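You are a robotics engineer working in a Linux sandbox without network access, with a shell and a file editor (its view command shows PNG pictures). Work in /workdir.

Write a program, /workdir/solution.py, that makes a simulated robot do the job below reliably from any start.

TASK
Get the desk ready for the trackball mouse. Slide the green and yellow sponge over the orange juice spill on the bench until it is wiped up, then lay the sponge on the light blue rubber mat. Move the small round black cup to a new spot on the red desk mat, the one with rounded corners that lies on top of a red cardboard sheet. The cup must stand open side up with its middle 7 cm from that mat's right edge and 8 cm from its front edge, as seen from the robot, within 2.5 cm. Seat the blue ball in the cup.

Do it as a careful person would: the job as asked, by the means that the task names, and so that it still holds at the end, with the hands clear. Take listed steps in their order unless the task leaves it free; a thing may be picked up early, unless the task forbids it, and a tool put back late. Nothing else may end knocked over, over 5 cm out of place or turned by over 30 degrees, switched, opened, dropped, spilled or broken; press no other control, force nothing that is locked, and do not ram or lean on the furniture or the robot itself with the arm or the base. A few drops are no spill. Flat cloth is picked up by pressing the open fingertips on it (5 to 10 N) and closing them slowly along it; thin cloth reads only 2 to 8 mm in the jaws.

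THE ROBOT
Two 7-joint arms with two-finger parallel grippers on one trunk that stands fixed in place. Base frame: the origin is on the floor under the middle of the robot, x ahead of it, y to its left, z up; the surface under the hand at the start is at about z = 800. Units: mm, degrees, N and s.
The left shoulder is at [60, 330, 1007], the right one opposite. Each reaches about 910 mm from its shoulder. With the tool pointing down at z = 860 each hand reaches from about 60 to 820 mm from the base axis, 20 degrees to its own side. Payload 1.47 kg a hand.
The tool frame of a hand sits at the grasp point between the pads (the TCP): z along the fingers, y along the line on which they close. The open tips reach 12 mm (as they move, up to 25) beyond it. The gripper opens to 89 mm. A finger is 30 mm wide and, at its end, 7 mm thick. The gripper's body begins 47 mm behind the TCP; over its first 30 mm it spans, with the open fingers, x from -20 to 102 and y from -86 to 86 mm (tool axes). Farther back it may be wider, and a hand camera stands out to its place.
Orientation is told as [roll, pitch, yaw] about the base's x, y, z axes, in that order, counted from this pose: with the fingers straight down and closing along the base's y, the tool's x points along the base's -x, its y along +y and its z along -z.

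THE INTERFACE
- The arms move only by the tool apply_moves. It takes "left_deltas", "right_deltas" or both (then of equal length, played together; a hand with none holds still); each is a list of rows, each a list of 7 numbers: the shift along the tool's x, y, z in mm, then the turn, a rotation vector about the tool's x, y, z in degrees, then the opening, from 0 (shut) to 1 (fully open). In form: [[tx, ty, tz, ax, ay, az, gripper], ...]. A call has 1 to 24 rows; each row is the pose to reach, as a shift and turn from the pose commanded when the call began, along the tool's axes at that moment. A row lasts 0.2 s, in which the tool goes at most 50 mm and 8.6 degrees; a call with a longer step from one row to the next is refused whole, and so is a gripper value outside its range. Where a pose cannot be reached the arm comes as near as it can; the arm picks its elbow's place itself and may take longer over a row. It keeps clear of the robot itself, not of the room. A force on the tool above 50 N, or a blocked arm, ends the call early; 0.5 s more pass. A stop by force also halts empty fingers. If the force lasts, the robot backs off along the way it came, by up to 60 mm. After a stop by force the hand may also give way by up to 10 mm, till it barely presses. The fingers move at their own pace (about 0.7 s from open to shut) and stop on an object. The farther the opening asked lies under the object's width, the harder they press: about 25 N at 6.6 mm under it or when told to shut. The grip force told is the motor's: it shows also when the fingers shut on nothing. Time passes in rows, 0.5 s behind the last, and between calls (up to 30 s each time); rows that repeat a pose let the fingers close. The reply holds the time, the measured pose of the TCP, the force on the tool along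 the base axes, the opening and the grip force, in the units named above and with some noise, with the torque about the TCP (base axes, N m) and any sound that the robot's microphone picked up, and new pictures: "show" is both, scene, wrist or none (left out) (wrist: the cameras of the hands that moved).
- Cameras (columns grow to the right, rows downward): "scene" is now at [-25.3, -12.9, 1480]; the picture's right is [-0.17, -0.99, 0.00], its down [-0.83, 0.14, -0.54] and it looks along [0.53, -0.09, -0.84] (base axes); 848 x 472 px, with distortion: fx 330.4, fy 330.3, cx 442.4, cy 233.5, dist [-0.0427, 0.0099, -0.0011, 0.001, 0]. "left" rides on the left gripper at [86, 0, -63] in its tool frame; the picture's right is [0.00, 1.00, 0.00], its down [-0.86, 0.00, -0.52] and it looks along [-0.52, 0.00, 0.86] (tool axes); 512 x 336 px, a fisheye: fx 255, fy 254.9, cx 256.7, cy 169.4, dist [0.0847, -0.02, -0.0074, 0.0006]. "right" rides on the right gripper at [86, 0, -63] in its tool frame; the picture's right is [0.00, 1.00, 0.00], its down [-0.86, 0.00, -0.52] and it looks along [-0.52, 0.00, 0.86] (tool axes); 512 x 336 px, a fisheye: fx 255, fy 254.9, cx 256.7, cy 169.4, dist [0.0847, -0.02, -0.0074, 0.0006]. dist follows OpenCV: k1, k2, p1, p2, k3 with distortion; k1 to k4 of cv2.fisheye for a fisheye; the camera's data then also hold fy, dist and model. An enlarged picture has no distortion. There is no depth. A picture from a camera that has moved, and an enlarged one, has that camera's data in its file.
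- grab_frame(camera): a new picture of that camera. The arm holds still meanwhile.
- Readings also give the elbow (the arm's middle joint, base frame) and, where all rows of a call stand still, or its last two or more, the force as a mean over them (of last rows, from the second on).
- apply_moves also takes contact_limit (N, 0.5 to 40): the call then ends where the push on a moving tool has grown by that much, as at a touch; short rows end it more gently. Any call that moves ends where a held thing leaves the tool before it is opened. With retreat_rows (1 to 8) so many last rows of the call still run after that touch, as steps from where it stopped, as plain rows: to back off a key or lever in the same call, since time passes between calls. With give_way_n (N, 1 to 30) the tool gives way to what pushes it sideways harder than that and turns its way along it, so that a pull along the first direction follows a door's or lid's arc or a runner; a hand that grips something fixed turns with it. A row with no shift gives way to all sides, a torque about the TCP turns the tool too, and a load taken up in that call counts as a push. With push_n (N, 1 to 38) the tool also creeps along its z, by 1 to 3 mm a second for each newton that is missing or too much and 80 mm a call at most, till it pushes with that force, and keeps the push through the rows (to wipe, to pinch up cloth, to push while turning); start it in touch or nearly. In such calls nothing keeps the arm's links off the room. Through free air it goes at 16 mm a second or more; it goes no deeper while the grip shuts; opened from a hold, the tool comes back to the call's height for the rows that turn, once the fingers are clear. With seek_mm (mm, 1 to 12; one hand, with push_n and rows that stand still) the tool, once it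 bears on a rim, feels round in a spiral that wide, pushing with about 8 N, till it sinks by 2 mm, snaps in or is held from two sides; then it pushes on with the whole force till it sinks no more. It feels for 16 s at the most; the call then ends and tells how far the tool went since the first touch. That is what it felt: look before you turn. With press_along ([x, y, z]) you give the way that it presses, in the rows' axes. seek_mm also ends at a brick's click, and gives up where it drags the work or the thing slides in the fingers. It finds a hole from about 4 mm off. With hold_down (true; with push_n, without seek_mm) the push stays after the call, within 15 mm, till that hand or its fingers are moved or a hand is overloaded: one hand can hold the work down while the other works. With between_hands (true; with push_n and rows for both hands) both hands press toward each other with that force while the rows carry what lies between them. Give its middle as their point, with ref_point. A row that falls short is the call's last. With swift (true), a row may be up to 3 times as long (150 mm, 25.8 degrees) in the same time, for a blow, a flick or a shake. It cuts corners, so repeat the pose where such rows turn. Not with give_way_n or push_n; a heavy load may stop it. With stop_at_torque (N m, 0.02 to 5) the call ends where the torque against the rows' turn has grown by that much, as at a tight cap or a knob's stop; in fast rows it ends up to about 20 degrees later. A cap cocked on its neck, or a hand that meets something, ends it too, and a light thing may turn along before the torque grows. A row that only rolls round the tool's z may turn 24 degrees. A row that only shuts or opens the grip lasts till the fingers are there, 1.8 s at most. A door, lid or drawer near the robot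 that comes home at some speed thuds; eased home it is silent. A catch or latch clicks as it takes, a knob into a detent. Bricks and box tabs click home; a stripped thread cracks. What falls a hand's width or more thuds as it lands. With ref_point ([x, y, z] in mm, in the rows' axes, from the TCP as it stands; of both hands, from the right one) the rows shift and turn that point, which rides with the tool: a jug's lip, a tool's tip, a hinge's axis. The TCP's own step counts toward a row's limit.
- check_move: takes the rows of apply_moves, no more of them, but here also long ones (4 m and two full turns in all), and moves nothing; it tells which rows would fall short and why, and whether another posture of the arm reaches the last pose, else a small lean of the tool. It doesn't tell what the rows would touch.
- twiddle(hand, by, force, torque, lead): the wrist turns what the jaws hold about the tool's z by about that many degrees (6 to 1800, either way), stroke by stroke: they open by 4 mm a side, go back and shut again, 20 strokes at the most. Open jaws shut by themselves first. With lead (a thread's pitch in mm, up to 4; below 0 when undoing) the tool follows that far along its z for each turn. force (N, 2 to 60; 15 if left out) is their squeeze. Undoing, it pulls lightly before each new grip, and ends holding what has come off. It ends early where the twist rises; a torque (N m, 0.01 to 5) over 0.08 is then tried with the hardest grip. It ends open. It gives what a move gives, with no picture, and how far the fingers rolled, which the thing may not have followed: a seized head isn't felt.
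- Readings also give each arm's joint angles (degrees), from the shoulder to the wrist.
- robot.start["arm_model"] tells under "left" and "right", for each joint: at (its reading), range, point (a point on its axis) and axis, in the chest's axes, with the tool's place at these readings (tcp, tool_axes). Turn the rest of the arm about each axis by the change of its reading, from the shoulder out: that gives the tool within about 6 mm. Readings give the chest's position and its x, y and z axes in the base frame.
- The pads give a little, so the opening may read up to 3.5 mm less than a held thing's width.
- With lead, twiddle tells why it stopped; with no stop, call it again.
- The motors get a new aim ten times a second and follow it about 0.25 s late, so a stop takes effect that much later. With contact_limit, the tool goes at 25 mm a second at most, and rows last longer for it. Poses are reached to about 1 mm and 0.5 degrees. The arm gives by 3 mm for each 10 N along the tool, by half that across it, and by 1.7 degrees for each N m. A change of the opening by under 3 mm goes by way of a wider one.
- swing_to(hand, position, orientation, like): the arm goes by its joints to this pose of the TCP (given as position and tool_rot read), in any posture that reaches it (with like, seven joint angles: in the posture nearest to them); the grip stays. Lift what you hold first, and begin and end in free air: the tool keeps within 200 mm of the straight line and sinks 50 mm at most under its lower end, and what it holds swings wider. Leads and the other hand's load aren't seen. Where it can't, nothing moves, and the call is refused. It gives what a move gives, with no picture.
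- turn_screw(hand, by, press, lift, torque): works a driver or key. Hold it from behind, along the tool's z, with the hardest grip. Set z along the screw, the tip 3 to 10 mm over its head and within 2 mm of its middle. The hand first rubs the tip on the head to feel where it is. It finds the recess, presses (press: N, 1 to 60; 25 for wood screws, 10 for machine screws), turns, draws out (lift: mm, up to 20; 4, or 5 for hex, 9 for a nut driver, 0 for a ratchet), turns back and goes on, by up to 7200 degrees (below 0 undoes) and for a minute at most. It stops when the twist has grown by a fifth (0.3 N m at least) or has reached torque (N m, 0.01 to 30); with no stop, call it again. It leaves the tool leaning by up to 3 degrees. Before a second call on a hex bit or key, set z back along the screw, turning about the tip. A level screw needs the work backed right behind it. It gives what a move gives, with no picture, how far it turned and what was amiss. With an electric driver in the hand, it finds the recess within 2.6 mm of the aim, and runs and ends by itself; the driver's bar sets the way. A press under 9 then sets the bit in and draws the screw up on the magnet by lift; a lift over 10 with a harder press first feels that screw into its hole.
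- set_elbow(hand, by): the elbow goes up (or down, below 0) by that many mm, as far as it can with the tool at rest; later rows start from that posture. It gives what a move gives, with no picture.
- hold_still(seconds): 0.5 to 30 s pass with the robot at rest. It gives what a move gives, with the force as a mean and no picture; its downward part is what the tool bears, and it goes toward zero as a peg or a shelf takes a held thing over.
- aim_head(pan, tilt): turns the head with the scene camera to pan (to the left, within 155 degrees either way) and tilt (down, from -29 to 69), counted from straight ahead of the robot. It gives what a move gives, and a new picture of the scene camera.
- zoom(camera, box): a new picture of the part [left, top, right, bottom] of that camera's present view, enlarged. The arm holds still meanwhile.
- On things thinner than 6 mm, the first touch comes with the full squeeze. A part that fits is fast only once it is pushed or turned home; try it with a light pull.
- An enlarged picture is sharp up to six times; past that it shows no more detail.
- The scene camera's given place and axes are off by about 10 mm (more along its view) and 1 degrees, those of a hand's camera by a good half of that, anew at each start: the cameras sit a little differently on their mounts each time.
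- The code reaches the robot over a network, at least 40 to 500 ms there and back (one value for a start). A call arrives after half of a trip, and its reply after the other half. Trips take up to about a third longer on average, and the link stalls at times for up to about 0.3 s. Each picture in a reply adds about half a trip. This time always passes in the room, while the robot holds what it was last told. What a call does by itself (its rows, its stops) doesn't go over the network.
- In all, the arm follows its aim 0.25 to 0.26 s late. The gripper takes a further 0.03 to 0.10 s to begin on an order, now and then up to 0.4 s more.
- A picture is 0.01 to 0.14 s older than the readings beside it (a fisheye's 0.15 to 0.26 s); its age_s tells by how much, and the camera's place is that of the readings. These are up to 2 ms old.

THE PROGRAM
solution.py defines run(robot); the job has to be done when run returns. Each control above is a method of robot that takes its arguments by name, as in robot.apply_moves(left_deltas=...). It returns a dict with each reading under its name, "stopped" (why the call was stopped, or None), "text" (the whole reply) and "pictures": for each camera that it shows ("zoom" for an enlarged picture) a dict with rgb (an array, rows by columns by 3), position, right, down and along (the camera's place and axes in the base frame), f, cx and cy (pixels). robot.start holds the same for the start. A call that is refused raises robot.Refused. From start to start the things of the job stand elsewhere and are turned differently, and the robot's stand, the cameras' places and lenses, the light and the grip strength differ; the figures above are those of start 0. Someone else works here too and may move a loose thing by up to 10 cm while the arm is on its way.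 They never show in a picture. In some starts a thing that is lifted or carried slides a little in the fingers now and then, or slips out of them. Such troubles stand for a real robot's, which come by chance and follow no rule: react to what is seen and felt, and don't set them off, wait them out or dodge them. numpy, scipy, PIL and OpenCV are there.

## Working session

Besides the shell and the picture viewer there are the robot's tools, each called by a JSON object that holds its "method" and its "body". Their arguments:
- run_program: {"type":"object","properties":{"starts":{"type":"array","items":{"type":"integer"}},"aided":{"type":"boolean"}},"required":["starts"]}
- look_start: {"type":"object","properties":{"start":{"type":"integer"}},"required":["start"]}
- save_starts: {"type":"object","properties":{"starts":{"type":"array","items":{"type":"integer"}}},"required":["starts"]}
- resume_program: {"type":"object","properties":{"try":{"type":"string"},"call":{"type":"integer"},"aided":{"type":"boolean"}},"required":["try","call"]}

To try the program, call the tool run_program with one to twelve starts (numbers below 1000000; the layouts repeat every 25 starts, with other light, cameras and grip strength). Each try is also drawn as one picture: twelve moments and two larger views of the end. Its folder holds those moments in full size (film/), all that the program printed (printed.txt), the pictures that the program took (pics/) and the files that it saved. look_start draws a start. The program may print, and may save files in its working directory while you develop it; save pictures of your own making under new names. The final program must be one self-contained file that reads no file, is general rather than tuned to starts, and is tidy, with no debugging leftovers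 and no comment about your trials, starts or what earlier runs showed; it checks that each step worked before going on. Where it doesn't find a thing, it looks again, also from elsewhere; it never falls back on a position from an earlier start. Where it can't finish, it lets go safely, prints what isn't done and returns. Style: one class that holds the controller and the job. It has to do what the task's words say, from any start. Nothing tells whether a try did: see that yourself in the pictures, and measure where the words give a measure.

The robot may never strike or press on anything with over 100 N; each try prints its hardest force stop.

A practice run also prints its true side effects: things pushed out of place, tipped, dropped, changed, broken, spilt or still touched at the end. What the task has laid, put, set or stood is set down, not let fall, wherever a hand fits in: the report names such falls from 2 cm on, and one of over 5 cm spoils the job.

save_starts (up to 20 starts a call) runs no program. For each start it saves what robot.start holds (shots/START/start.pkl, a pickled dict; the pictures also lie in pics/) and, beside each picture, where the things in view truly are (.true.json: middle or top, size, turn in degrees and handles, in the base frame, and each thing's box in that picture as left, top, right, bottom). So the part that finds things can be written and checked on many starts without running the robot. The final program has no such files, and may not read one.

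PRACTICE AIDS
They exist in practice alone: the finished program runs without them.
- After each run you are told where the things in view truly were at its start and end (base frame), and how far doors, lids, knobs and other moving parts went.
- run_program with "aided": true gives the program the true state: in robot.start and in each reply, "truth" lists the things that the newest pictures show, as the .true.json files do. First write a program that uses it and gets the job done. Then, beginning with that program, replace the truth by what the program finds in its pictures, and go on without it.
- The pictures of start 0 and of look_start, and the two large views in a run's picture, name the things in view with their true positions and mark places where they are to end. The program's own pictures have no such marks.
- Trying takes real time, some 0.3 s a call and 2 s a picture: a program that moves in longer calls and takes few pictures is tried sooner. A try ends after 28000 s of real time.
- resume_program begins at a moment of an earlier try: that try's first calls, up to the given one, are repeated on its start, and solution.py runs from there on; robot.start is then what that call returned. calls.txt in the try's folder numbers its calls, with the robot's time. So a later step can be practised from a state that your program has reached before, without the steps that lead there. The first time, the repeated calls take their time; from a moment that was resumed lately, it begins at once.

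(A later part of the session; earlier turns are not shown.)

```bash
cd /workdir && wc -l job.py devwrap.py && sed -n 1,470p job.py
```

```text
  914 job.py
   44 devwrap.py
  958 total
"""Wipe up the juice, put the sponge away, move the cup and seat the ball in it.

The left hand works the sponge, the right hand the cup and the ball. Lengths are in mm and
angles in degrees, in the base frame. A hand's pose is (x, y, z, heading, lean): the heading is
the side on which its camera stands out, the lean tips the fingers toward that side.
"""
import itertools

import cv2
import numpy as np
from numpy.linalg import norm
from scipy import ndimage
from scipy.optimize import least_squares
from scipy.spatial.transform import Rotation

# The robot.
SIDE = {"left": 1, "right": -1}
SHOULDER = np.array([60.0, 330.0, 1007.0])
PARK = np.array([250.0, 560.0, 1050.0])
PARK_HEADING = 50.0
PARK_JOINTS = [-50, -35, 0, 137, 0, 80, 0]
FINGERS_DOWN = np.diag([-1.0, 1.0, -1.0])
WRIST_BEHIND_TCP, WRIST_OFFSET = 247.0, 76.0
WRIST_RANGE = (185.0, 632.0)
FULL_OPENING = 89.0
TIP_REACH = ([34, 44, 58, 71, 89], [24.8, 23.6, 21.6, 18.5, 12.0])  # opening, tips beyond the TCP
ROW_TIME, MOST_ROWS, ROW_TURN = 0.2, 24, 7.0
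FREE_SPEED, CARRY_SPEED, WIPE_SPEED, TOUCH_SPEED = 200.0, 70.0, 50.0, 15.0
TOUCH_FORCE, WIPE_FORCE = 3.0, 6.0

# The things; heights count from the bench top.
BENCH_Z = 800.0
CLEAR_HEIGHT = 115.0
SPONGE_LENGTH, SPONGE_WIDTH, SPONGE_HEIGHT, SPONGE_GRIP = 90.0, 60.0, 32.0, 44.0
CUP_RADIUS, CUP_HEIGHT = 22.0, 22.0
BALL_RADIUS = 17.0
BLUE_MAT_HEIGHT, RED_MAT_HEIGHT = 3.0, 5.0
CUP_FROM_RIGHT, CUP_FROM_FRONT, CUP_TOLERANCE = 70.0, 80.0, 14.0
WORK_CENTRE, WORK_HALF = (610.0, 0.0), (480.0, 680.0)

# Hue range, least saturation and least value, with the bench balanced to a grey of 100.
COLOURS = {
    "green": (100, 160, 0.22, 25),
    "yellow": (40, 72, 0.30, 45),
    "orange": (10, 42, 0.22, 55),
    "red": (335, 368, 0.45, 35),
    "light blue": (197, 215, 0.16, 70),
    "blue": (214, 242, 0.35, 25),
}
TRIES = 8


class DeskJob:
    """The controller of both arms and the job that it does."""

    def __init__(self, robot):
        self.robot = robot
        self.state = robot.start
        self.opening = {hand: FULL_OPENING for hand in SIDE}
        self.mount_error = {camera: np.zeros(6) for camera in ("scene", *SIDE)}
        self.gain = {camera: np.ones(3) for camera in self.mount_error}
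        self.mount = {}
        for hand in SIDE:
            picture, axes = robot.start["pictures"][hand], self.measured_axes(hand)
            self.mount[hand] = ((picture["position"] - self.pose(hand)[:3]) @ axes, picture["along"] @ axes)
        self.bench = BENCH_Z
        self.spill = None
        self.blue_mat = None
        self.red_mat = None
        self.cup = None

    # ------------------------------------------------------------------ arms

    @staticmethod
    def plane_axes(heading):
        """Columns: the level direction of this heading, and the one to its left."""
        cos, sin = np.cos(np.radians(heading)), np.sin(np.radians(heading))
        return np.array([[cos, -sin], [sin, cos]])

    @staticmethod
    def tool_axes(heading, lean):
        return Rotation.from_euler("ZY", [heading + 180, lean], degrees=True).as_matrix() @ FINGERS_DOWN

    def measured_axes(self, hand):
        return Rotation.from_euler("xyz", self.state[hand + "_tool_rot"], degrees=True).as_matrix() @ FINGERS_DOWN

    def pose(self, hand):
        _, pitch, yaw = self.state[hand + "_tool_rot"]
        return np.array([*self.state[hand + "_position"], yaw % 360 - 180, pitch])

    def holding(self, hand):
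        return self.state[hand + "_grasp_force"] > 3.0

    @staticmethod
    def bearing(hand, point):
        """The heading from the shoulder to a point, at which the wrist is in mid range."""
        return np.degrees(np.arctan2(point[1] - SIDE[hand] * SHOULDER[1], point[0] - SHOULDER[0]))

    def tip_pose(self, tips, heading, lean, opening):
        """The pose that puts the middle of the fingertips at this point."""
        reach = np.interp(opening, *TIP_REACH)
        return np.array([*(tips - reach * self.tool_axes(heading, lean)[:, 2]), heading, lean])

    def strain(self, hand, pose):
        """By how much a pose would overstretch or overfold the arm; 0 where it is comfortable."""
        along = self.tool_axes(*pose[3:])[:, 2]
        wrist = pose[:3] - WRIST_BEHIND_TCP * along - SHOULDER * [1, SIDE[hand], 1]
        distance = np.hypot(norm(np.cross(wrist, along)) - WRIST_OFFSET, wrist @ along)
        return max(WRIST_RANGE[0] - distance, distance - WRIST_RANGE[1], 0.0)

    def easy_lean(self, hand, poses_at, wanted=0.0):
        """The lean nearest to the wanted one at which all of poses_at(lean) are comfortable."""
        return min(np.arange(-24.0, 61.0, 2.0),
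                   key=lambda lean: 10 * max(self.strain(hand, pose) for pose in poses_at(lean)) + abs(lean - wanted))

    def move(self, hand, *path, speed=FREE_SPEED, **options):
        """Run the hand straight from pose to pose; False if it was stopped or fell short."""
        steps, last = [], self.pose(hand)
        for goal in path:
            way = goal - last
            count = int(np.ceil(max(1, norm(way[:3]) / (speed * ROW_TIME), norm(way[3:]) / ROW_TURN)))
            steps += [last + way * (i + 1) / count for i in range(count)]
            last = np.array(goal)
        steered = np.array([1, 1, "push_n" not in options])
        for first in range(0, len(steps), MOST_ROWS):
            here, axes, rows = self.pose(hand), self.measured_axes(hand), []
            for step in steps[first:first + MOST_ROWS]:
                shift = ((step - here)[:3] * steered) @ axes
                turn = Rotation.from_matrix(axes.T @ self.tool_axes(*step[3:])).as_rotvec(degrees=True)
                rows.append([*shift.tolist(), *turn.tolist(), self.opening[hand] / FULL_OPENING])
            self.state = self.robot.apply_moves(**{hand + "_deltas": rows}, **options)
            miss = self.pose(hand) - step
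            if self.state["stopped"] or norm(miss[:3] * steered) > 9 or norm(miss[3:]) > 1.5:
                return False
        return True

    def move_exactly(self, hand, pose, speed=FREE_SPEED):
        """Move to a pose and take out what error remains."""
        for _ in range(3):
            if not self.move(hand, pose, speed=speed):
                return False
            if norm((self.pose(hand) - pose)[:2]) < 0.9:
                break
        return True

    def at_height(self, hand, z):
        pose = self.pose(hand)
        pose[2] = z
        return pose

    def feel(self, hand, pose):
        """Move slowly to a pose; False if something is touched before it."""
        return self.move(hand, pose, speed=TOUCH_SPEED, contact_limit=TOUCH_FORCE)

    def rise(self, hand):
        """Go straight up until the hand is clear of everything on the bench."""
        pose = self.pose(hand)
        if pose[2] < self.bench + CLEAR_HEIGHT - 10:
            pose[2] = self.bench + CLEAR_HEIGHT
            lean = self.easy_lean(hand, lambda lean: [np.r_[pose[:4], lean]], pose[4])
            self.move(hand, np.r_[pose[:4], lean], speed=FREE_SPEED / 2)

    def travel(self, hand, pose):
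        """Take an empty hand to a pose, above everything on the bench."""
        self.rise(hand)
        above = np.array(pose)
        above[2] = max(pose[2], self.bench + CLEAR_HEIGHT)
        above[4] = self.easy_lean(hand, lambda lean: [np.r_[above[:4], lean]], pose[4])
        if self.move(hand, above, pose):
            return True
        self.park(hand)
        return self.move(hand, above, pose)

    def grip(self, hand, opening):
        self.opening[hand] = opening
        self.state = self.robot.apply_moves(**{hand + "_deltas": [[0, 0, 0, 0, 0, 0, opening / FULL_OPENING]] * 2})

    def park(self, hand):
        """Take the hand to the side, out of the head camera's view, with the elbow up."""
        position = PARK * [1, SIDE[hand], 1]
        if norm(self.pose(hand)[:3] - position) < 10:
            return
        self.rise(hand)
        for extra in (0, 40, 80):
            try:
                self.state = self.robot.swing_to(
                    hand=hand, position=(position + [extra, 0, 0]).tolist(), like=PARK_JOINTS,
                    orientation=[0, 0, (SIDE[hand] * PARK_HEADING) % 360 - 180])
                return
            except self.robot.Refused:
                self.move(hand, self.at_height(hand, self.pose(hand)[2] + 30))
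        raise RuntimeError(f"the {hand} arm finds no way to its resting place")

    def release(self, hand):
        """Open the fingers a little and draw them out upward."""
        self.grip(hand, min(FULL_OPENING, self.state[hand + "_grip_width"] + (30 if hand == "left" else 12)))
        self.move(hand, self.at_height(hand, self.pose(hand)[2] + 25), speed=CARRY_SPEED)
        self.rise(hand)

    def put_down(self, hand):
        """Lower what the hand holds until it stands on something, and let go."""
        if self.holding(hand):
            self.feel(hand, self.at_height(hand, self.bench + 20))
        self.release(hand)

    # --------------------------------------------------------------- cameras

    def picture(self, camera, around=None, half=None):
        """A new picture; enlarged to the patch of bench around a point, if one is given."""
        view = self.as_view(camera, self.robot.grab_frame(camera=camera)["pictures"][camera])
        if around is None:
            return view
        corners = [[*(around + np.multiply(half, sign)), self.bench] for sign in itertools.product((-1, 1), repeat=2)]
        pixels = np.clip(self.project(view, np.array(corners)), 0, view["rgb"].shape[1::-1])
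        box = [*pixels.min(0).astype(int).tolist(), *pixels.max(0).astype(int).tolist()]
        return self.as_view(camera, self.robot.zoom(camera=camera, box=box)["pictures"]["zoom"])

    def as_view(self, camera, picture):
        """A picture with its colours balanced and its camera's place corrected."""
        axes = np.column_stack([picture["right"], picture["down"], picture["along"]])
        origin, axes = self.corrected(np.array(picture["position"]), axes, self.mount_error[camera])
        rgb = (picture["rgb"] * self.gain[camera]).astype(np.float32)
        return {**picture, "rgb": rgb, "origin": origin, "axes": axes}

    @staticmethod
    def corrected(origin, axes, error):
        return origin + axes @ error[:3], axes @ Rotation.from_rotvec(error[3:6], degrees=True).as_matrix()

    @staticmethod
    def project(view, points):
        """The pixels (column, row) at which points appear."""
        x, y, z = np.moveaxis((points - view["origin"]) @ view["axes"], -1, 0)
        k = view.get("dist")
        if view.get("model") == "fisheye":
            radius = np.hypot(x, y) + 1e-9
            angle = np.minimum(np.arctan2(radius, z), 1.35)
            scale = angle * np.polyval([*k[::-1], 1], angle ** 2) / radius
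            u, v = x * scale, y * scale
        else:
            u, v = x / np.maximum(z, 1), y / np.maximum(z, 1)
            if k is not None:
                square = np.minimum(u * u + v * v, 4)
                scale = np.polyval([k[4], k[1], k[0], 1], square)
                u, v = (u * scale + 2 * k[2] * u * v + k[3] * (square + 2 * u * u),
                        v * scale + 2 * k[3] * u * v + k[2] * (square + 2 * v * v))
        return np.stack([view["cx"] + view["f"] * u, view["cy"] + view.get("fy", view["f"]) * v], -1)

    def sample(self, view, points):
        """The colours seen at a grid of points; black outside the picture."""
        pixels = self.project(view, points).astype(np.float32)
        return cv2.remap(view["rgb"], pixels[..., 0], pixels[..., 1], cv2.INTER_LINEAR)

    def top_view(self, view, centre, half, height, step=1.0, heading=0.0):
        """The picture laid onto a level plane: the place (x, y) and the colour of each cell."""
        offsets = np.meshgrid(*(np.arange(-h, h + step / 2, step) for h in np.broadcast_to(half, 2)), indexing="ij")
        places = np.asarray(centre)[:2] + np.stack(offsets, -1) @ self.plane_axes(heading).T
        return places, self.sample(view, np.dstack([places, np.full(places.shape[:2], self.bench + height)]))

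    @staticmethod
    def coloured(rgb, name):
        first, last, saturation, value = COLOURS[name]
        hsv = cv2.cvtColor(rgb, cv2.COLOR_RGB2HSV)
        return ((hsv[..., 0] - first) % 360 <= last - first) & (hsv[..., 1] > saturation) & (hsv[..., 2] > value)

    @staticmethod
    def disc(radius):
        return cv2.getStructuringElement(cv2.MORPH_ELLIPSE, (2 * int(radius) + 1,) * 2)

    def morph(self, mask, operation, radius):
        return cv2.morphologyEx(mask.astype(np.uint8), operation, self.disc(radius)) > 0

    @staticmethod
    def blobs(mask, least):
        """The connected parts of a mask that have at least so many cells, largest first."""
        _, labels, stats, _ = cv2.connectedComponentsWithStats(mask.astype(np.uint8))
        areas = stats[1:, cv2.CC_STAT_AREA]
        return [labels == index + 1 for index in np.argsort(-areas) if areas[index] >= least]

    @staticmethod
    def rectangle(points):
        """The centre, length, width and lengthwise heading of the rectangle around points."""
        centre, (length, width), heading = cv2.minAreaRect(points.astype(np.float32))
        if length < width:
            length, width, heading = width, length, heading + 90
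        return np.array(centre), length, width, heading

    def look_at(self, hand, point, distance, lean=24.0, turn=0.0):
        """Aim the hand's camera at a place on the bench from this distance and take a picture."""
        heading = self.bearing(hand, point) + turn
        place, along = self.mount[hand]

        def pose_at(lean):
            position = np.r_[point[:2], self.bench] - self.tool_axes(heading, lean) @ (place + distance * along)
            position[2] = max(position[2], self.bench + CLEAR_HEIGHT)
            return np.r_[position, heading, lean]

        self.travel(hand, pose_at(self.easy_lean(hand, lambda lean: [pose_at(lean)], lean)))
        return self.picture(hand)

    def search(self, hand, find, what):
        """Look for a thing with the head camera, then with the hand's from several places."""
        self.park(hand)
        found = find(self.picture("scene"))
        for x, y in itertools.product((380, 640), (100, 400, -150)):
            if found is None and not self.holding(hand):
                found = find(self.look_at(hand, np.array([x, SIDE[hand] * y]), 300))
        if found is None:
            raise RuntimeError(f"the {what} is not to be seen")
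        return found

    # ----------------------------------------------------------- calibration

    def balance(self, camera, view, centre):
        """Set the camera's colour gains so that the bench comes out a grey of 100."""
        rgb = self.top_view(view, centre, (110, 200), 0, step=2)[1].reshape(-1, 3)
        rgb = rgb[rgb.min(1) > 0.7 * rgb.max(1) + 1]
        level = rgb.mean(1, keepdims=True)
        self.gain[camera] = self.gain[camera] * 100 / (np.median(rgb / level, 0) * np.median(level))

    def matches(self, views, centre, reach):
        """Pairs of places at which two views show the same speck of the bench top."""
        grains, usable, size = [], True, 16
        for view in views:
            places, rgb = self.top_view(view, centre, 120 + reach, 0)
            grey = rgb.mean(-1)
            grains.append(cv2.GaussianBlur(grey, (0, 0), 1.2) - cv2.GaussianBlur(grey, (0, 0), 6))
            steep = norm(places - view["origin"][:2], axis=-1) < 1.5 * (view["origin"][2] - self.bench)
            smooth = cv2.blur(rgb, (5, 5))
            usable = usable & steep & (rgb.min(-1) > 0) & (smooth.min(-1) > 0.7 * smooth.max(-1)) & (grey > 25)
        usable = cv2.blur(usable.astype(np.float32), (2 * size + 1,) * 2) > 0.98
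        pairs, span = [], size + reach
        for i, j in itertools.product(range(span, len(places) - span, 14), repeat=2):
            if not usable[i, j]:
                continue
            fit = cv2.matchTemplate(grains[1][i - span:i + span + 1, j - span:j + span + 1],
                                    grains[0][i - size:i + size + 1, j - size:j + size + 1], cv2.TM_CCOEFF_NORMED)
            a, b = np.unravel_index(fit.argmax(), fit.shape)
            if fit[a, b] > 0.65 and 0 < min(a, b) and max(a, b) < 2 * reach:
                peak = [(low - high) / (2 * (low - 2 * top + high) - 1e-9)
                        for low, top, high in (fit[a - 1:a + 2, b], fit[a, b - 1:b + 2])]
                pairs.append((places[i, j], places[i, j] + np.array([a, b]) + peak - reach))
        return np.array(pairs).reshape(-1, 2, 2)

    def replaced(self, view, places, error, bench):
        """Where places seen on the bench would lie, had the camera this error and the bench this height."""
        origin, axes = self.corrected(view["origin"], view["axes"], error)
        rays = (np.c_[places, np.full(len(places), self.bench)] - view["origin"]) @ view["axes"] @ axes.T
        return origin[:2] + rays[:, :2] * (bench - origin[2]) / rays[:, 2:]

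    @staticmethod
    def robust_fit(misfit, count):
        """The unknowns that make the misfits least, and the typical misfit that remains."""
        rough = least_squares(misfit, np.zeros(count), loss="soft_l1", f_scale=0.5)
        fine = least_squares(misfit, rough.x, loss="cauchy", f_scale=0.5)
        return fine.x, np.median(np.abs(fine.fun))

    def calibrate_hand(self, hand, centre):
        """Find how the hand's camera truly sits, from how the bench's grain shifts between views."""
        views = [self.look_at(hand, centre, distance, lean, turn) for distance, lean, turn in
                 ((290, 20, 0), (250, 0, 55), (250, -18, 0), (250, 0, -55))]
        pairs = [(pair, self.matches(pair, centre, 24)) for pair in itertools.combinations(views, 2)]
        if sum(len(places) >= 15 for _, places in pairs) < 4:
            return None

        def misfit(unknowns):
            error, bench = unknowns[:6], self.bench + unknowns[6]
            gaps = [self.replaced(one, places[:, 0], error, bench) - self.replaced(other, places[:, 1], error, bench)
                    for (one, other), places in pairs]
            return np.r_[np.concatenate(gaps).ravel(), unknowns / [5, 5, 5, 0.7, 0.7, 0.7, 2]]

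        unknowns, left_over = self.robust_fit(misfit, 7)
        if left_over > 0.8:
            return None
        self.balance(hand, views[0], centre)
        self.mount_error[hand] = unknowns[:6]
        return self.as_view(hand, views[0]), self.bench + unknowns[6]

    def calibrate(self):
        """Calibrate both hand cameras, then the head camera against them."""
        for hand in SIDE:
            self.park(hand)
        self.state = self.robot.aim_head(pan=0, tilt=50)
        references, heights = [], []
        for hand, side in SIDE.items():
            for centre in ((390, side * 190), (400, side * 60), (400, side * 300)):
                result = self.calibrate_hand(hand, np.array(centre))
                if result is not None:
                    break
            else:
                raise RuntimeError(f"the {hand} camera could not be calibrated")
            references.append((result[0], centre))
            heights.append(result[1])
            self.park(hand)
        self.heights = heights
        scene = self.picture("scene", np.array([390, 0]), (150, 400))
        self.balance("scene", scene, (390, 0))
        places = np.concatenate([self.matches((view, scene), centre, 60) for view, centre in references])
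        if len(places) < 20:
            raise RuntimeError("the head camera could not be calibrated")
        self.mount_error["scene"], _ = self.robust_fit(lambda error: np.r_[
            (self.replaced(scene, places[:, 1], error, self.bench) - places[:, 0]).ravel(),
            error / [10, 10, 10, 1, 1, 1]], 6)

    # -------------------------------------------------------- finding things

    def find_sponge(self, view):
        """The centre and lengthwise heading of the green top that has a yellow side under it."""
        centre, half, step = self.field(view)
        places, rgb = self.top_view(view, centre, half, SPONGE_HEIGHT - 2, step)
        yellow, green = self.coloured(rgb, "yellow"), self.coloured(rgb, "green")
        hue = cv2.cvtColor(cv2.GaussianBlur(rgb, (0, 0), 2 / step), cv2.COLOR_RGB2HSV)[..., 0]
        for bluest in (360, 147, 144, 141, 138):  # narrower hues part it from other green things
            for blob in self.blobs(self.morph(green & (hue < bluest), cv2.MORPH_OPEN, 4 / step), 3000 / step ** 2):
                middle, length, width, heading = self.rectangle(places[blob])
                fringe = self.morph(blob, cv2.MORPH_DILATE, 14 / step) & ~ndimage.binary_fill_holes(blob)
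                if (abs(length - SPONGE_LENGTH) < 14 and abs(width - SPONGE_WIDTH) < 14
                        and blob.sum() * step ** 2 > 0.8 * length * width and (yellow & fringe).sum() * step ** 2 > 60):
                    return middle, heading
        return None

    @staticmethod
    def field(view):
        """The centre, half size and cell size of the part of the bench that a view shows well."""
        if view.get("model") == "fisheye":
            along = view["axes"][:, 2]
            return (view["origin"] + along * (BENCH_Z - view["origin"][2]) / along[2])[:2], 260, 1.0
        return WORK_CENTRE, WORK_HALF, 2.0

    def find_spill(self, view):
        """The places covered by the largest orange puddle that has bare bench around it."""
        centre, half, step = self.field(view)
        places, rgb = self.top_view(view, centre, half, 0, step)
        grey = rgb.min(-1) > 0.75 * rgb.max(-1)
        for blob in self.blobs(self.morph(self.coloured(rgb, "orange"), cv2.MORPH_CLOSE, 4 / step), 2000 / step ** 2):
            border = self.morph(blob, cv2.MORPH_DILATE, 16 / step) & ~self.morph(blob, cv2.MORPH_DILATE, 6 / step)
            if grey[border].mean() > 0.7:
                return places[blob]
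        return None

    def wet_places(self):
        """Where juice, or a film of it, is still to be seen in and around the spill."""
        centre = self.spill.mean(0)
        half = np.abs(self.spill - centre).max() + 60
        places, rgb = self.top_view(self.picture("scene", centre, (half, half)), centre, half, 0)
        others = self.coloured(rgb, "red") | self.coloured(rgb, "blue") | self.coloured(rgb, "green")
        bare = ~self.morph(self.morph(others, cv2.MORPH_OPEN, 2), cv2.MORPH_DILATE, 14) & (rgb.min(-1) > 0)
        smooth = cv2.GaussianBlur(rgb, (0, 0), 4)
        tint = (smooth[..., 0] - smooth[..., 1]) / (smooth.mean(-1) + 1)
        self.tint = tint - np.median(tint[bare])
        film = self.morph(tint - np.median(tint[bare]) > 0.022, cv2.MORPH_OPEN, 5)
        drops = self.morph(self.coloured(rgb, "orange"), cv2.MORPH_OPEN, 2)
        return places[(film | drops) & bare & (norm(places - centre, axis=-1) < half)]

    def find_ball(self, view, height=BALL_RADIUS):
        """The centre of the blue ball, taken to be at about this height."""
        centre, half, step = self.field(view)
        places, rgb = self.top_view(view, centre, half, height, step)
        blue = ndimage.binary_fill_holes(self.morph(self.coloured(rgb, "blue"), cv2.MORPH_CLOSE, 4 / step))
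        for blob in self.blobs(blue, 400 / step ** 2):
            point = np.r_[places[blob].mean(0), self.bench + height]
            outline = self.ball_outline(view, point) if blob.sum() * step ** 2 < 2600 else None
            if outline is not None:
                ray, sine = outline
                distance = (point[2] - view["origin"][2]) / ray[2]
                if 0.8 < sine * distance / BALL_RADIUS < 1.3:
                    return view["origin"] + distance * ray
        return None

    def ball_outline(self, view, guess):
        """The direction of a round blue outline near a point and the sine of its angular radius."""
```

```bash
cd /workdir && sed -n 470,1000p job.py
```

```text
        """The direction of a round blue outline near a point and the sine of its angular radius."""
        distance = norm(guess - view["origin"])
        ray = (guess - view["origin"]) / distance
        across = np.cross(ray, view["axes"][:, 1])
        across = np.array([across, np.cross(ray, across)]) / norm(across)
        step = 0.25
        offsets = np.stack(np.meshgrid(*[np.arange(-34, 34, step)] * 2, indexing="ij"), -1)
        blue = self.coloured(self.sample(view, guess + offsets @ across), "blue")
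        blobs = self.blobs(self.morph(self.morph(blue, cv2.MORPH_OPEN, 3), cv2.MORPH_CLOSE, 10), 200 / step ** 2)
        if not blobs:
            return None
        solid = ndimage.binary_fill_holes(blobs[0])
        edge = offsets[solid & ~ndimage.binary_erosion(solid)]
        centre, radius = cv2.minEnclosingCircle(edge.astype(np.float32))
        circle = least_squares(lambda c: norm(edge - c[:2], axis=1) - c[2], [*centre, radius - 0.3],
                               loss="cauchy", f_scale=0.4)
        if np.mean(np.abs(circle.fun) < 0.6 + distance / view["f"] / 2) < 0.5:
            return None
        ray = guess + circle.x[:2] @ across - view["origin"]
        return ray / norm(ray), circle.x[2] / np.hypot(circle.x[2], norm(ray))

    def find_blue_mat(self, view):
        """The light blue mat's rectangle."""
        centre, half, step = self.field(view)
        places, rgb = self.top_view(view, centre, half, BLUE_MAT_HEIGHT, step)
        for blob in self.blobs(self.morph(self.coloured(rgb, "light blue"), cv2.MORPH_OPEN, 6 / step), 25000 / step ** 2):
            return self.rectangle(places[blob])
        return None

    def free_spot(self, mat):
        """The centre and heading for the sponge that leave it most room on the blue mat."""
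        centre, length, width, heading = mat
        half = np.hypot(length, width) / 2
        view = self.picture("scene", centre, (half, half))
        best, bearing = None, self.bearing("left", centre)
        for turn in range(0, 180, 15):
            along = (heading + turn - bearing + 90) % 180 - 90 + bearing
            places, rgb = self.top_view(view, centre, half + 10, BLUE_MAT_HEIGHT, 2, along)
            free = self.morph(self.coloured(rgb, "light blue"), cv2.MORPH_CLOSE, 1)
            room = ndimage.minimum_filter(2 * ndimage.distance_transform_edt(free),
                                          (int(SPONGE_LENGTH / 2), int(SPONGE_WIDTH / 2)))
            cell = np.unravel_index(room.argmax(), room.shape)
            score = room[cell] - abs(along - bearing) / 30
            if best is None or score > best[0]:
                best = score, room[cell], places[cell], along
        self.room = best[1]
        return best[2:] if best[1] > 0 else None

    def find_red_mat(self, view, near=None):
        """The front right corner of the desk mat and the heading of its right edge.

        The right edge is where the red ends; the front edge is the dark seam across the red
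        where the mat lies on the cardboard.
        """
        centre, half, _ = self.field(view)
        places, rgb = self.top_view(view, centre, half, RED_MAT_HEIGHT)
        red = self.morph(self.coloured(rgb, "red"), cv2.MORPH_OPEN, 2)
        blobs = self.blobs(self.morph(red, cv2.MORPH_CLOSE, 4), 15000)
        if not blobs:
            return None
        rows = np.flatnonzero(blobs[0].any(1))
        columns = blobs[0][rows].argmax(1)
        in_view = (columns > 4) & (rgb[rows, np.maximum(columns - 4, 0)].max(-1) > 0)
        rim = places[rows, columns][in_view]
        rim = rim[int(0.45 * len(rim)):int(0.9 * len(rim))]
        if len(rim) < 50:
            return None
        dx, dy, *point = cv2.fitLine(rim.astype(np.float32), cv2.DIST_L1, 0, 0.01, 0.01).ravel()
        heading = np.degrees(np.arctan(dy / dx))
        axes = self.plane_axes(heading)
        if np.median(np.abs((rim - point) @ axes[:, 1])) > 1.5:
            return None
        places, rgb = self.top_view(view, point + axes @ [-150, 250], (250, 250), RED_MAT_HEIGHT, heading=heading)
        red, value = self.coloured(rgb, "red"), cv2.blur(rgb[..., 0], (3, 1))
        beside = np.minimum(np.roll(value, 7, 0), np.roll(value, -7, 0))
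        amid_red = np.all([np.roll(red, shift, 0) for shift in (-12, -7, 0, 7, 12)], axis=0)
        darkness = np.clip(1 - value / (beside + 1) - 0.05, 0, 0.2) * 5
        seam = ndimage.gaussian_filter1d((darkness * amid_red).sum(1), 1.5)
        if near is not None:
            seam[np.abs((places[:, 0] - near) @ axes[:, 0]) > 25] = 0
        row = seam.argmax()
        rival = seam[np.abs(np.arange(len(seam)) - row) > 10].max()
        self.seam = seam[row], rival
        if seam[row] < max(10, 1.5 * rival):
            return None
        return places[row, 0], heading

    def find_cup(self, view, near=None, least=0.45):
        """The centre of a black round thing of the cup's size that is dark inside or holds the ball."""
        centre, half = (self.field(view)[0], 240) if near is None else (near, 50)
        places, rgb = self.top_view(view, centre, half, RED_MAT_HEIGHT + CUP_HEIGHT)
        ball = ndimage.binary_fill_holes(self.morph(self.coloured(rgb, "blue"), cv2.MORPH_CLOSE, 4))
        dark = ((rgb.max(-1) < 50) & (rgb.max(-1) > 0) | ball).astype(np.float32)
        inside = cv2.filter2D(dark, -1, self.disc(17) / self.disc(17).sum())
        around = cv2.filter2D(dark, -1, self.disc(32) / self.disc(32).sum())
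        promise = np.where(inside > 0.85, inside - around, 0)
        peaks = np.argwhere((promise > 0.12) & (promise == ndimage.maximum_filter(promise, 21)))
        fits = [self.fit_cup(view, places[i, j]) for i, j in sorted(peaks, key=lambda cell: -promise[tuple(cell)])[:8]]
        self.fits = sorted(fits, key=lambda fit: -fit[0])[:3]
        score, centre = max(fits, key=lambda fit: fit[0], default=(0, None))
        return centre if score > least else None

    def fit_cup(self, view, centre):
        """Fit the cup's outline near a place: how clearly it shows (0 to 1), and the centre."""
        angles = np.linspace(0, 2 * np.pi, 72, endpoint=False)
        outward = np.column_stack([np.cos(angles), np.sin(angles), 0 * angles])
        for reach, step, gap in ((14, 2.0, 2.5), (2.5, 0.5, 1.2)):
            shifts = np.array(list(itertools.product(np.arange(-reach, reach + 0.1, step), repeat=2)))
            centres = np.c_[centre + shifts, np.full(len(shifts), self.bench + RED_MAT_HEIGHT)]
            foot_shows = outward[:, :2] @ (view["origin"][:2] - centre) > CUP_RADIUS
            outline = centres[:, None] + CUP_RADIUS * outward + np.outer(~foot_shows, [0, 0, CUP_HEIGHT])
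            inner, outer = (self.sample(view, outline + side * gap * outward).max(-1) + 8 for side in (-1, 1))
            scores = (np.clip(np.log(outer / inner), 0, 0.6) / 0.6 * (inner < 90)).mean(1)
            centre = centres[scores.argmax(), :2]
        return scores.max(), centre

    # ------------------------------------------------------------ the sponge

    def pick_sponge(self):
        """Take the sponge across its width and lift it."""
        seen = self.search("left", self.find_sponge, "sponge")
        self.grip("left", FULL_OPENING)
        for attempt in range(4):
            centre, bearing = seen[0], self.bearing("left", seen[0])
            near = self.pose("left")[3] if attempt else bearing
            heading = (seen[1] - near + 90) % 180 - 90 + near
            hover = np.r_[centre, self.bench + 85, heading, 0]
            if not (self.move_exactly("left", hover) if attempt else self.travel("left", hover)):
                return False
            seen = self.find_sponge(self.picture("left"))
            if seen is None:
                return False
            if norm(seen[0] - centre) < 5 and abs((seen[1] - heading + 90) % 180 - 90) < 5:
                break
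        else:
            return False
        if not self.feel("left", np.r_[seen[0], self.bench + 30, heading, 0]):
            return False
        self.grip("left", SPONGE_GRIP)
        self.move("left", self.at_height("left", self.bench + 70), speed=CARRY_SPEED)
        if not self.holding("left"):
            self.release("left")
        return self.holding("left")

    def carry_sponge(self, *stops):
        """Carry the sponge by way of stops (x, y, heading); False if it was lost."""
        height = self.bench + 70
        path = [np.r_[x, y, height, heading, 0] for x, y, heading in stops]
        return self.move("left", self.at_height("left", height), *path, speed=1.5 * CARRY_SPEED) and self.holding("left")

    def plan_strokes(self, wet, ball):
        """A heading and a zigzag that sweep the wet places with most to spare and keep off the ball."""
        sponge = np.array([SPONGE_LENGTH / 2, SPONGE_GRIP / 2])
        keep_off = np.array([SPONGE_LENGTH / 2, SPONGE_GRIP / 2 + 18]) + BALL_RADIUS + 10
        plans = []
        for turn in range(-90, 91, 15):
            heading = self.bearing("left", wet.mean(0)) + turn
            axes = self.plane_axes(heading)
            low, high = (wet @ axes).min(0), (wet @ axes).max(0)
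            middle, half = (low + high) / 2, np.maximum((high - low) / 2 + [-22, 12], [8, 35])
            for axis in (0, 1):
                first, last = middle - half, middle + half
                if ball is not None:
                    obstacle = ball[:2] @ axes
                    if np.all(np.abs(obstacle - middle) < half + keep_off):
                        if obstacle[axis] > middle[axis]:
                            last[axis] = obstacle[axis] - keep_off[axis]
                            first[axis] = min(first[axis], last[axis] - half[axis])
                        else:
                            first[axis] = obstacle[axis] + keep_off[axis]
                            last[axis] = max(last[axis], first[axis] + half[axis])
                spare = min(*(low - first + sponge), *(last + sponge - high))
                plans.append((min(spare, 22) - abs(turn) / 30, heading, first, last))
        _, heading, first, last = max(plans, key=lambda plan: plan[0])
        lanes = np.linspace(first[0], last[0], int(np.ceil((last[0] - first[0]) / 35)) + 1)
        zigzag = [(lane, end) for i, lane in enumerate(lanes) for end in (first[1], last[1])[::1 - 2 * (i % 2)]]
        return heading, np.array(zigzag + zigzag[-2::-1]) @ self.plane_axes(heading).T

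    def carry_aside(self):
        """Carry the sponge to where the arm hides neither the spill nor the blue mat."""
        place = self.blue_mat[0] + [-230, 110]
        return self.carry_sponge((*place, self.bearing("left", place)))

    def wipe_spill(self):
        """True if the bench is clean; else wipe it once."""
        if self.spill is None:
            self.spill = self.search("left", self.find_spill, "spill")
            self.blue_mat = self.search("left", self.find_blue_mat, "blue mat")
        if not self.holding("left"):
            sponge, _ = self.search("left", self.find_sponge, "sponge")
            self.park("left")
            if norm(self.spill - sponge, axis=1).min() > SPONGE_LENGTH and not len(self.wet_places()):
                return True
            if not self.pick_sponge():
                return False
        if not self.carry_aside():
            return False
        wet = self.wet_places()
        if not len(wet):
            return True
        heading, zigzag = self.plan_strokes(wet, self.find_ball(self.picture("scene")))
        if not self.carry_sponge((*zigzag[0], heading)):
            return False
        self.move("left", self.at_height("left", self.bench + 55), speed=CARRY_SPEED)
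        self.feel("left", self.at_height("left", self.bench + 26))
        height = self.pose("left")[2]
        if not 30 < height - self.bench < 46:  # the sponge has shifted too far in the fingers
            self.release("left")
            return False
        self.move("left", *(np.r_[point, height, heading, 0] for point in zigzag), speed=WIPE_SPEED, push_n=WIPE_FORCE)
        return False

    def lay_sponge(self):
        """True if the sponge lies on the blue mat; else lay it there."""
        if not self.holding("left"):
            centre, heading = self.search("left", self.find_sponge, "sponge")
            self.blue_mat = self.search("left", self.find_blue_mat, "blue mat")
            middle, length, width, mat_heading = self.blue_mat
            corners = np.array(list(itertools.product((-0.5, 0.5), repeat=2))) * [SPONGE_LENGTH, SPONGE_WIDTH]
            corners = (centre + corners @ self.plane_axes(heading).T - middle) @ self.plane_axes(mat_heading)
            if np.all(np.abs(corners) < [length / 2, width / 2]):
                return True
            if not self.pick_sponge():
                return False
        if not self.carry_aside():
            return False
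        mat = self.find_blue_mat(self.picture("scene"))
        spot = None if mat is None else self.free_spot(mat)
        if spot is None:
            raise RuntimeError("there is no free place to be seen on the blue mat")
        centre, heading = spot
        if not self.carry_sponge((self.pose("left")[0], centre[1], heading), (*centre, heading)):
            return False
        self.move("left", self.at_height("left", self.bench + 58), speed=CARRY_SPEED)
        self.put_down("left")
        return False

    # ------------------------------------------------------ the cup and ball

    def cup_goal(self):
        """Where the cup belongs, measured from the desk mat's edges with the hand's camera."""
        if self.red_mat is None:
            corner, heading = self.search("right", self.find_red_mat, "red desk mat")
            for offset in ((30, 70), (0, 140), (60, 20)):
                closer = self.find_red_mat(self.look_at("right", corner + offset, 280, lean=52), corner)
                if closer is not None and norm(closer[0] - corner) < 20:
                    corner, heading = closer
                    break
            self.red_mat = corner, heading
        corner, heading = self.red_mat
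        return corner + self.plane_axes(heading) @ [CUP_FROM_FRONT, CUP_FROM_RIGHT]

    def locate_cup(self):
        """Search the desk mat for the cup; its centre, and a picture of it from straight above."""
        corner, heading = self.red_mat
        stations = [corner + self.plane_axes(heading) @ offset
                    for offset in ((90, 200), (90, 50), (90, 380), (260, 130), (260, 340), (-90, 130), (-90, 340))]
        for station in ([] if self.cup is None else [self.cup]) + stations:
            view = self.look_at("right", station, 240)
            guess = self.find_cup(view)
            if guess is None:
                continue
            if norm(guess - station) > 25:
                view = self.look_at("right", guess, 240)
            guess = self.find_cup(view, guess, least=0.62)
            if guess is not None:
                self.cup = guess
                return guess, view
        raise RuntimeError("the cup is not to be seen")

    def roomy_heading(self, view, centre, radius, ground):
        """The heading at which the fingers have most room beside a round thing."""
        half, bearing = 90, self.bearing("right", centre)
        places, rgb = self.top_view(view, centre, half, ground)
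        free = self.coloured(rgb, "red") | (norm(places - centre, axis=-1) < radius + 6)
        if ground == 0:
            free |= (rgb.min(-1) > 0.72 * rgb.max(-1)) & (np.abs(rgb.mean(-1) - 100) < 55)
        free = self.morph(free, cv2.MORPH_CLOSE, 2 if ground else 5)
        room = ndimage.distance_transform_edt(free) - ndimage.distance_transform_edt(~free)
        fingers = np.array(list(itertools.product(range(-15, 16, 5), (-radius - 10, radius + 10))))

        def merit(heading):
            cells = np.round(half + fingers @ self.plane_axes(heading).T).astype(int)
            return min(room[tuple(cells.T)].min(), 25) - abs(heading - bearing) / 15

        return max(bearing + np.arange(-90, 91, 3), key=merit)

    def pick_cup(self, centre, view, goal):
        """Take the cup from outside, with the fingertips just over the mat."""
        foot = self.bench + RED_MAT_HEIGHT
        heading = self.roomy_heading(view, centre, CUP_RADIUS, RED_MAT_HEIGHT)
        wide, narrow = 2 * CUP_RADIUS + 12, 2 * CUP_RADIUS + 6
        lean = self.easy_lean("right", lambda lean: [
            self.tip_pose(np.r_[place, foot + 40], heading, lean, wide) for place in (centre, goal)])
        self.grip("right", wide)
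        hover = self.tip_pose(np.r_[centre, foot + CUP_HEIGHT + 16], heading, lean, wide)
        if not (self.travel("right", hover) and self.move_exactly("right", hover)):
            return False
        seen = self.find_cup(self.picture("right"), centre, least=0.35)
        if seen is None or norm(seen - centre) > 4:
            return False
        if not self.feel("right", self.tip_pose(np.r_[centre, foot + 13], heading, lean, wide)):
            return False
        self.grip("right", narrow)
        self.feel("right", self.tip_pose(np.r_[centre, foot + 3.5 + 15 * abs(np.sin(np.radians(lean)))], heading, lean, narrow))
        self.grip("right", 2 * CUP_RADIUS - 9)
        if not (self.holding("right") and abs(self.state["right_grip_width"] - 2 * CUP_RADIUS + 1) < 4):
            self.release("right")
            return False
        return True

    def move_cup(self):
        """True if the cup stands in its place; else move it there."""
        goal = self.cup_goal()
        centre, view = self.locate_cup()
        if norm(centre - goal) < CUP_TOLERANCE:
            return True
        if not self.pick_cup(centre, view, goal):
            return False
        grasp = self.pose("right")
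        lifted = grasp + [0, 0, 22, 0, 0]
        above = lifted + [*(goal - centre), 0, 0, 0]
        if self.move("right", lifted, speed=CARRY_SPEED / 2) and self.move("right", above, speed=CARRY_SPEED):
            self.cup = goal
        self.put_down("right")
        return False

    def locate_ball(self):
        """The ball's centre where two lines of sight meet, and a picture of it from straight above."""
        centre = self.search("right", self.find_ball, "ball")
        for _ in range(5):
            views = [self.look_at("right", centre, 220, lean) for lean in (-6, 24)]
            seen = [self.find_ball(view) for view in views]
            if any(point is None for point in seen):
                break
            rays = [point - view["origin"] for point, view in zip(seen, views)]
            reaches = np.linalg.lstsq(np.c_[rays[0], -rays[1]], views[1]["origin"] - views[0]["origin"], rcond=None)[0]
            ends = [view["origin"] + reach * ray for view, reach, ray in zip(views, reaches, rays)]
            height, centre = ends[1][2] - self.bench, seen[1]
            self.triangle = ends
            if norm(ends[0] - ends[1]) < 3 and height > BALL_RADIUS - 4:
                return (seen[1] if height < BALL_RADIUS + 3 else ends[1]), views[1]
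        return None, None

    def pick_ball(self):
        """Take the ball a little under its middle; its centre, or None."""
        centre, view = self.locate_ball()
        if centre is None:
            return None
        height = centre[2] - self.bench
        heading = self.roomy_heading(view, centre[:2], BALL_RADIUS, height - BALL_RADIUS)
        lean = self.easy_lean("right", lambda lean: [self.tip_pose(centre, heading, lean, 2 * BALL_RADIUS)])
        along = self.tool_axes(heading, lean)[:, 2]
        grasp = self.tip_pose(centre + (10 - 15 * norm(along[:2])) * along, heading, lean, 2 * BALL_RADIUS)
        hover = grasp + [0, 0, 42, 0, 0]
        self.grip("right", 2 * BALL_RADIUS + 22)
        if not (self.travel("right", hover) and self.move_exactly("right", hover)):
            return None
        seen = self.find_ball(self.picture("right"), height)
        if seen is None or norm(seen - centre) > 4 or not self.feel("right", grasp):
            return None
        self.grip("right", 2 * BALL_RADIUS - 9)
        if not (self.holding("right") and abs(self.state["right_grip_width"] - 2 * BALL_RADIUS + 1) < 4):
            self.release("right")
            return None
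        return centre

    def held_ball(self, view, offset):
        """Where the ball is in the tool's frame, given that it slides along the fingers only."""
        position, axes = self.pose("right")[:3], self.measured_axes("right")
        outline = self.ball_outline(view, position + axes @ offset)
        if outline is None:
            return offset
        origin, ray = (view["origin"] - position) @ axes, outline[0] @ axes
        self.held = origin + ray * BALL_RADIUS / outline[1]
        return np.array([offset[0], 0, origin[2] + ray[2] * (offset[0] - origin[0]) / ray[0]])

    def seat_ball(self):
        """True if the ball sits in the cup, and the cup in its place; else work toward that."""
        if not self.move_cup():
            return False
        cup, rim = self.cup, self.bench + RED_MAT_HEIGHT + CUP_HEIGHT
        ball = self.find_ball(self.picture("right"), RED_MAT_HEIGHT + CUP_HEIGHT - 1)
        if ball is not None and norm(ball[:2] - cup) < 6:
            return True
        home = self.pick_ball()
        if home is None:
            return False
        grasp = self.pose("right")
        offset = self.held_ball(self.picture("right"), (home - grasp[:3]) @ self.measured_axes("right"))

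        def holding_at(place, z, heading, lean):
            return np.r_[np.r_[place, z] - self.tool_axes(heading, lean) @ offset, heading, lean]

        heading, height = self.bearing("right", cup), rim + BALL_RADIUS + 8
        lean = self.easy_lean("right", lambda lean: [holding_at(cup, height, heading, lean)])
        way = [holding_at(home[:2], max(height, home[2] + 15), *grasp[3:]),
               holding_at([min(home[0], cup[0] - 220), cup[1]], height, heading, grasp[4]),
               holding_at(cup - [60, 0], height, heading, lean)]
        if self.move("right", way[0], speed=CARRY_SPEED / 2) and self.move("right", *way[1:], speed=CARRY_SPEED):
            view = self.picture("right")
            cup, offset = self.find_cup(view, cup), self.held_ball(view, offset)
            if cup is None or norm(cup - self.cup_goal()) > CUP_TOLERANCE:
                self.move("right", *way[1::-1], speed=CARRY_SPEED)
            elif self.move_exactly("right", holding_at(cup, height, heading, lean), speed=CARRY_SPEED):
                self.picture("right")
                self.feel("right", self.at_height("right", rim + TIP_REACH[1][0] + 1.5))
                self.picture("right")
                self.release("right")
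                return False
        self.put_down("right")
        return False

    # --------------------------------------------------------------- the job

    def run(self):
        """Do the steps in their order, then go over them again until all of them hold."""
        steps = {"wiping up the spill": self.wipe_spill, "laying the sponge on the blue mat": self.lay_sponge,
                 "moving the cup": self.move_cup, "seating the ball": self.seat_ball}
        to_do = list(steps)
        try:
            self.calibrate()
            for _ in range(4):
                to_do, untouched = list(steps), True
                for name, step in steps.items():
                    for _ in range(TRIES):
                        if step():
                            break
                        untouched = False
                    else:
                        raise RuntimeError(f"{name} failed {TRIES} times")
                    to_do.remove(name)
                if untouched:
                    break
            print("All done.")
        except (RuntimeError, self.robot.Refused) as reason:
            print(f"Not done: {', '.join(to_do)} ({reason}).")
        for hand in SIDE:
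            if self.holding(hand):
                self.put_down(hand)
            self.park(hand)


def run(robot):
    DeskJob(robot).run()
```

```bash
cd /workdir && cat devwrap.py && cat summ.py && cat off.py && ls runs
```

```text
# ---- development wrapper
import pickle as _pk, time as _tm
def _fmt(v):
    if isinstance(v, dict): return 'view' if 'rgb' in v else '{..}'
    if isinstance(v, np.ndarray): return np.array2string(v, precision=1, suppress_small=True, separator=',', max_line_width=400).replace(' ', '').replace('\n', '') if v.size < 14 else f'arr{v.shape}'
    if isinstance(v, (tuple, list)): return '(' + ','.join(_fmt(x) for x in v) + ')'
    if isinstance(v, (float, np.floating)): return f'{v:.2f}'
    if callable(v): return 'fn'
    return str(v)
_views = []
_lines = []
_print = print
def _log(s): _lines.append(s)
def _wrap(name, extra=()):
    f = getattr(DeskJob, name)
    def g(self, *a, **k):
        r = f(self, *a, **k)
        s = ' '.join(f'{e}={_fmt(getattr(self, e, None))}' for e in extra)
        if name in ('move', 'grip'):
            h = a[0]; st = self.state
            if name == 'move' and r and not k.get('push_n') and not k.get('contact_limit'): return r
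            _log(f"   {st['time_s']:.0f} {name} {h} {_fmt(a[-1])} -> {r} at {_fmt(self.pose(h))} F{st[h+'_wrist_force']} w{st[h+'_grip_width']} g{st[h+'_grasp_force']} {(st['stopped'] or '')[:110]}")
        elif name == 'picture':
            _views.append({**r, 'rgb': np.clip(r['rgb'] / self.gain[a[0]], 0, 255).round().astype(np.uint8), 'gain': self.gain[a[0]], 'cam': a[0], 't': self.state['time_s'], 'state': {k: v for k, v in self.state.items() if k not in ('pictures', 'text', 'arm_model')}})
        else:
            _log(f"{self.state['time_s']:.0f} v{len(_views)-1} {name} -> {_fmt(r)} {s}")
        return r
    setattr(DeskJob, name, g)
for _n, _e in dict(move=(), grip=(), picture=(), find_sponge=(), find_spill=(), wet_places=(), find_ball=(), find_blue_mat=(), free_spot=('room',), find_red_mat=('seam',), find_cup=('fits',), pick_sponge=(), plan_strokes=(), wipe_spill=(), lay_sponge=(), roomy_heading=(), pick_cup=(), move_cup=(), pick_ball=(), seat_ball=(), held_ball=('held',), locate_ball=('triangle',), calibrate=('heights',)).items():
    if hasattr(DeskJob, _n): _wrap(_n, _e)
_put = DeskJob.put_down
def _put_down(self, hand):
    self.picture(hand); _log(f'put_down v{len(_views)-1}')
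    return _put(self, hand)
DeskJob.put_down = _put_down
def run(robot):
    j = DeskJob(robot)
    try: j.run()
    finally:
        _log(str({k: _fmt(v) for k, v in j.mount_error.items()}))
        open('log.txt', 'w').write('\n'.join(_lines) + '\n')
        _pk.dump(_views, open('views.pkl', 'wb'))
import sys,glob,re
for d in sorted(glob.glob(f'runs/{int(sys.argv[1]):03d}_*'),key=lambda d:int(d.split('start')[1])):
    L=open(d+'/log.txt').read().splitlines()
    ev=[]
    for l in L:
        m=re.match(r'\d+ v\d+ (wipe_spill|lay_sponge|move_cup|seat_ball|pick_sponge|pick_cup|pick_ball) -> (\S+)',l)
        if m: ev.append({'wipe_spill':'W','lay_sponge':'L','move_cup':'C','seat_ball':'B','pick_sponge':'ps','pick_cup':'pc','pick_ball':'pb'}[m[1]]+('-' if m[2] in('False','None') else '+'))
        m=re.match(r'\s+\d+ move (\w)\w+ \S+ -> False at \[[^,]+,[^,]+,([^,]+),.*w([\d.]+) g([\d.]+) (.*)',l)
        if m: ev.append(f"[{m[1]}{m[2]}{'' if 'changed by' in m[5] else ' !!'+m[5][15:60]}]")
        m=re.search(r'held_ball -> \[.*,(.*)\] held',l)
        if m: ev.append('h'+m[1])
    print(d.split('start')[1],' '.join(ev))
import pickle,json,types,time,glob,re,numpy as np,cv2
from job import *
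np.set_printoptions(precision=1,suppress=True,linewidth=200)
_st=pickle.load(open('shots/0/start.pkl','rb'))
def mk(): return DeskJob(types.SimpleNamespace(start=_st))
def load(run,start=None):
    d=glob.glob(f'runs/{int(run):03d}_'+('*' if start is None else f'start{start}'))[0]
    V=pickle.load(open(d+'/views.pkl','rb'))
    for v in V: v['raw']=v['rgb']; v['rgb']=(v['rgb']*v['gain']).astype(np.float32)
    return V
def tile(ims,out,cols=3,scale=1):
    ims=[np.clip(i if i.ndim==3 else np.repeat(i[...,None]*(255 if i.dtype==bool else 1),3,-1),0,255).astype(np.uint8) for i in ims]
    if scale!=1: ims=[cv2.resize(i,None,fx=scale,fy=scale,interpolation=cv2.INTER_CUBIC if scale>1 else cv2.INTER_AREA) for i in ims]
    w=max(i.shape[1] for i in ims); rows=[]
    for k in range(0,len(ims),cols):
        r=ims[k:k+cols]; h=max(i.shape[0] for i in r); R=np.zeros((h+2,(w+2)*cols,3),np.uint8)
        for n,i in enumerate(r): R[:i.shape[0],n*(w+2):n*(w+2)+i.shape[1]]=i
        rows.append(R)
    cv2.imwrite(out,np.vstack(rows)[:,:,::-1])
def up(a): return a[::-1,::-1]
003_start0
004_start0
005_start0
006_start0
007_start1
007_start10
007_start11
007_start12
007_start2
007_start3
007_start4
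007_start5
007_start6
007_start7
007_start8
007_start9
008_start13
008_start14
008_start15
008_start16
008_start17
008_start18
008_start19
008_start20
008_start21
008_start22
008_start23
008_start24
009_start10023
009_start1031
009_start11105
009_start12211
009_start2207
009_start3313
009_start4419
009_start5502
009_start6610
009_start7721
009_start8803
009_start9916
```

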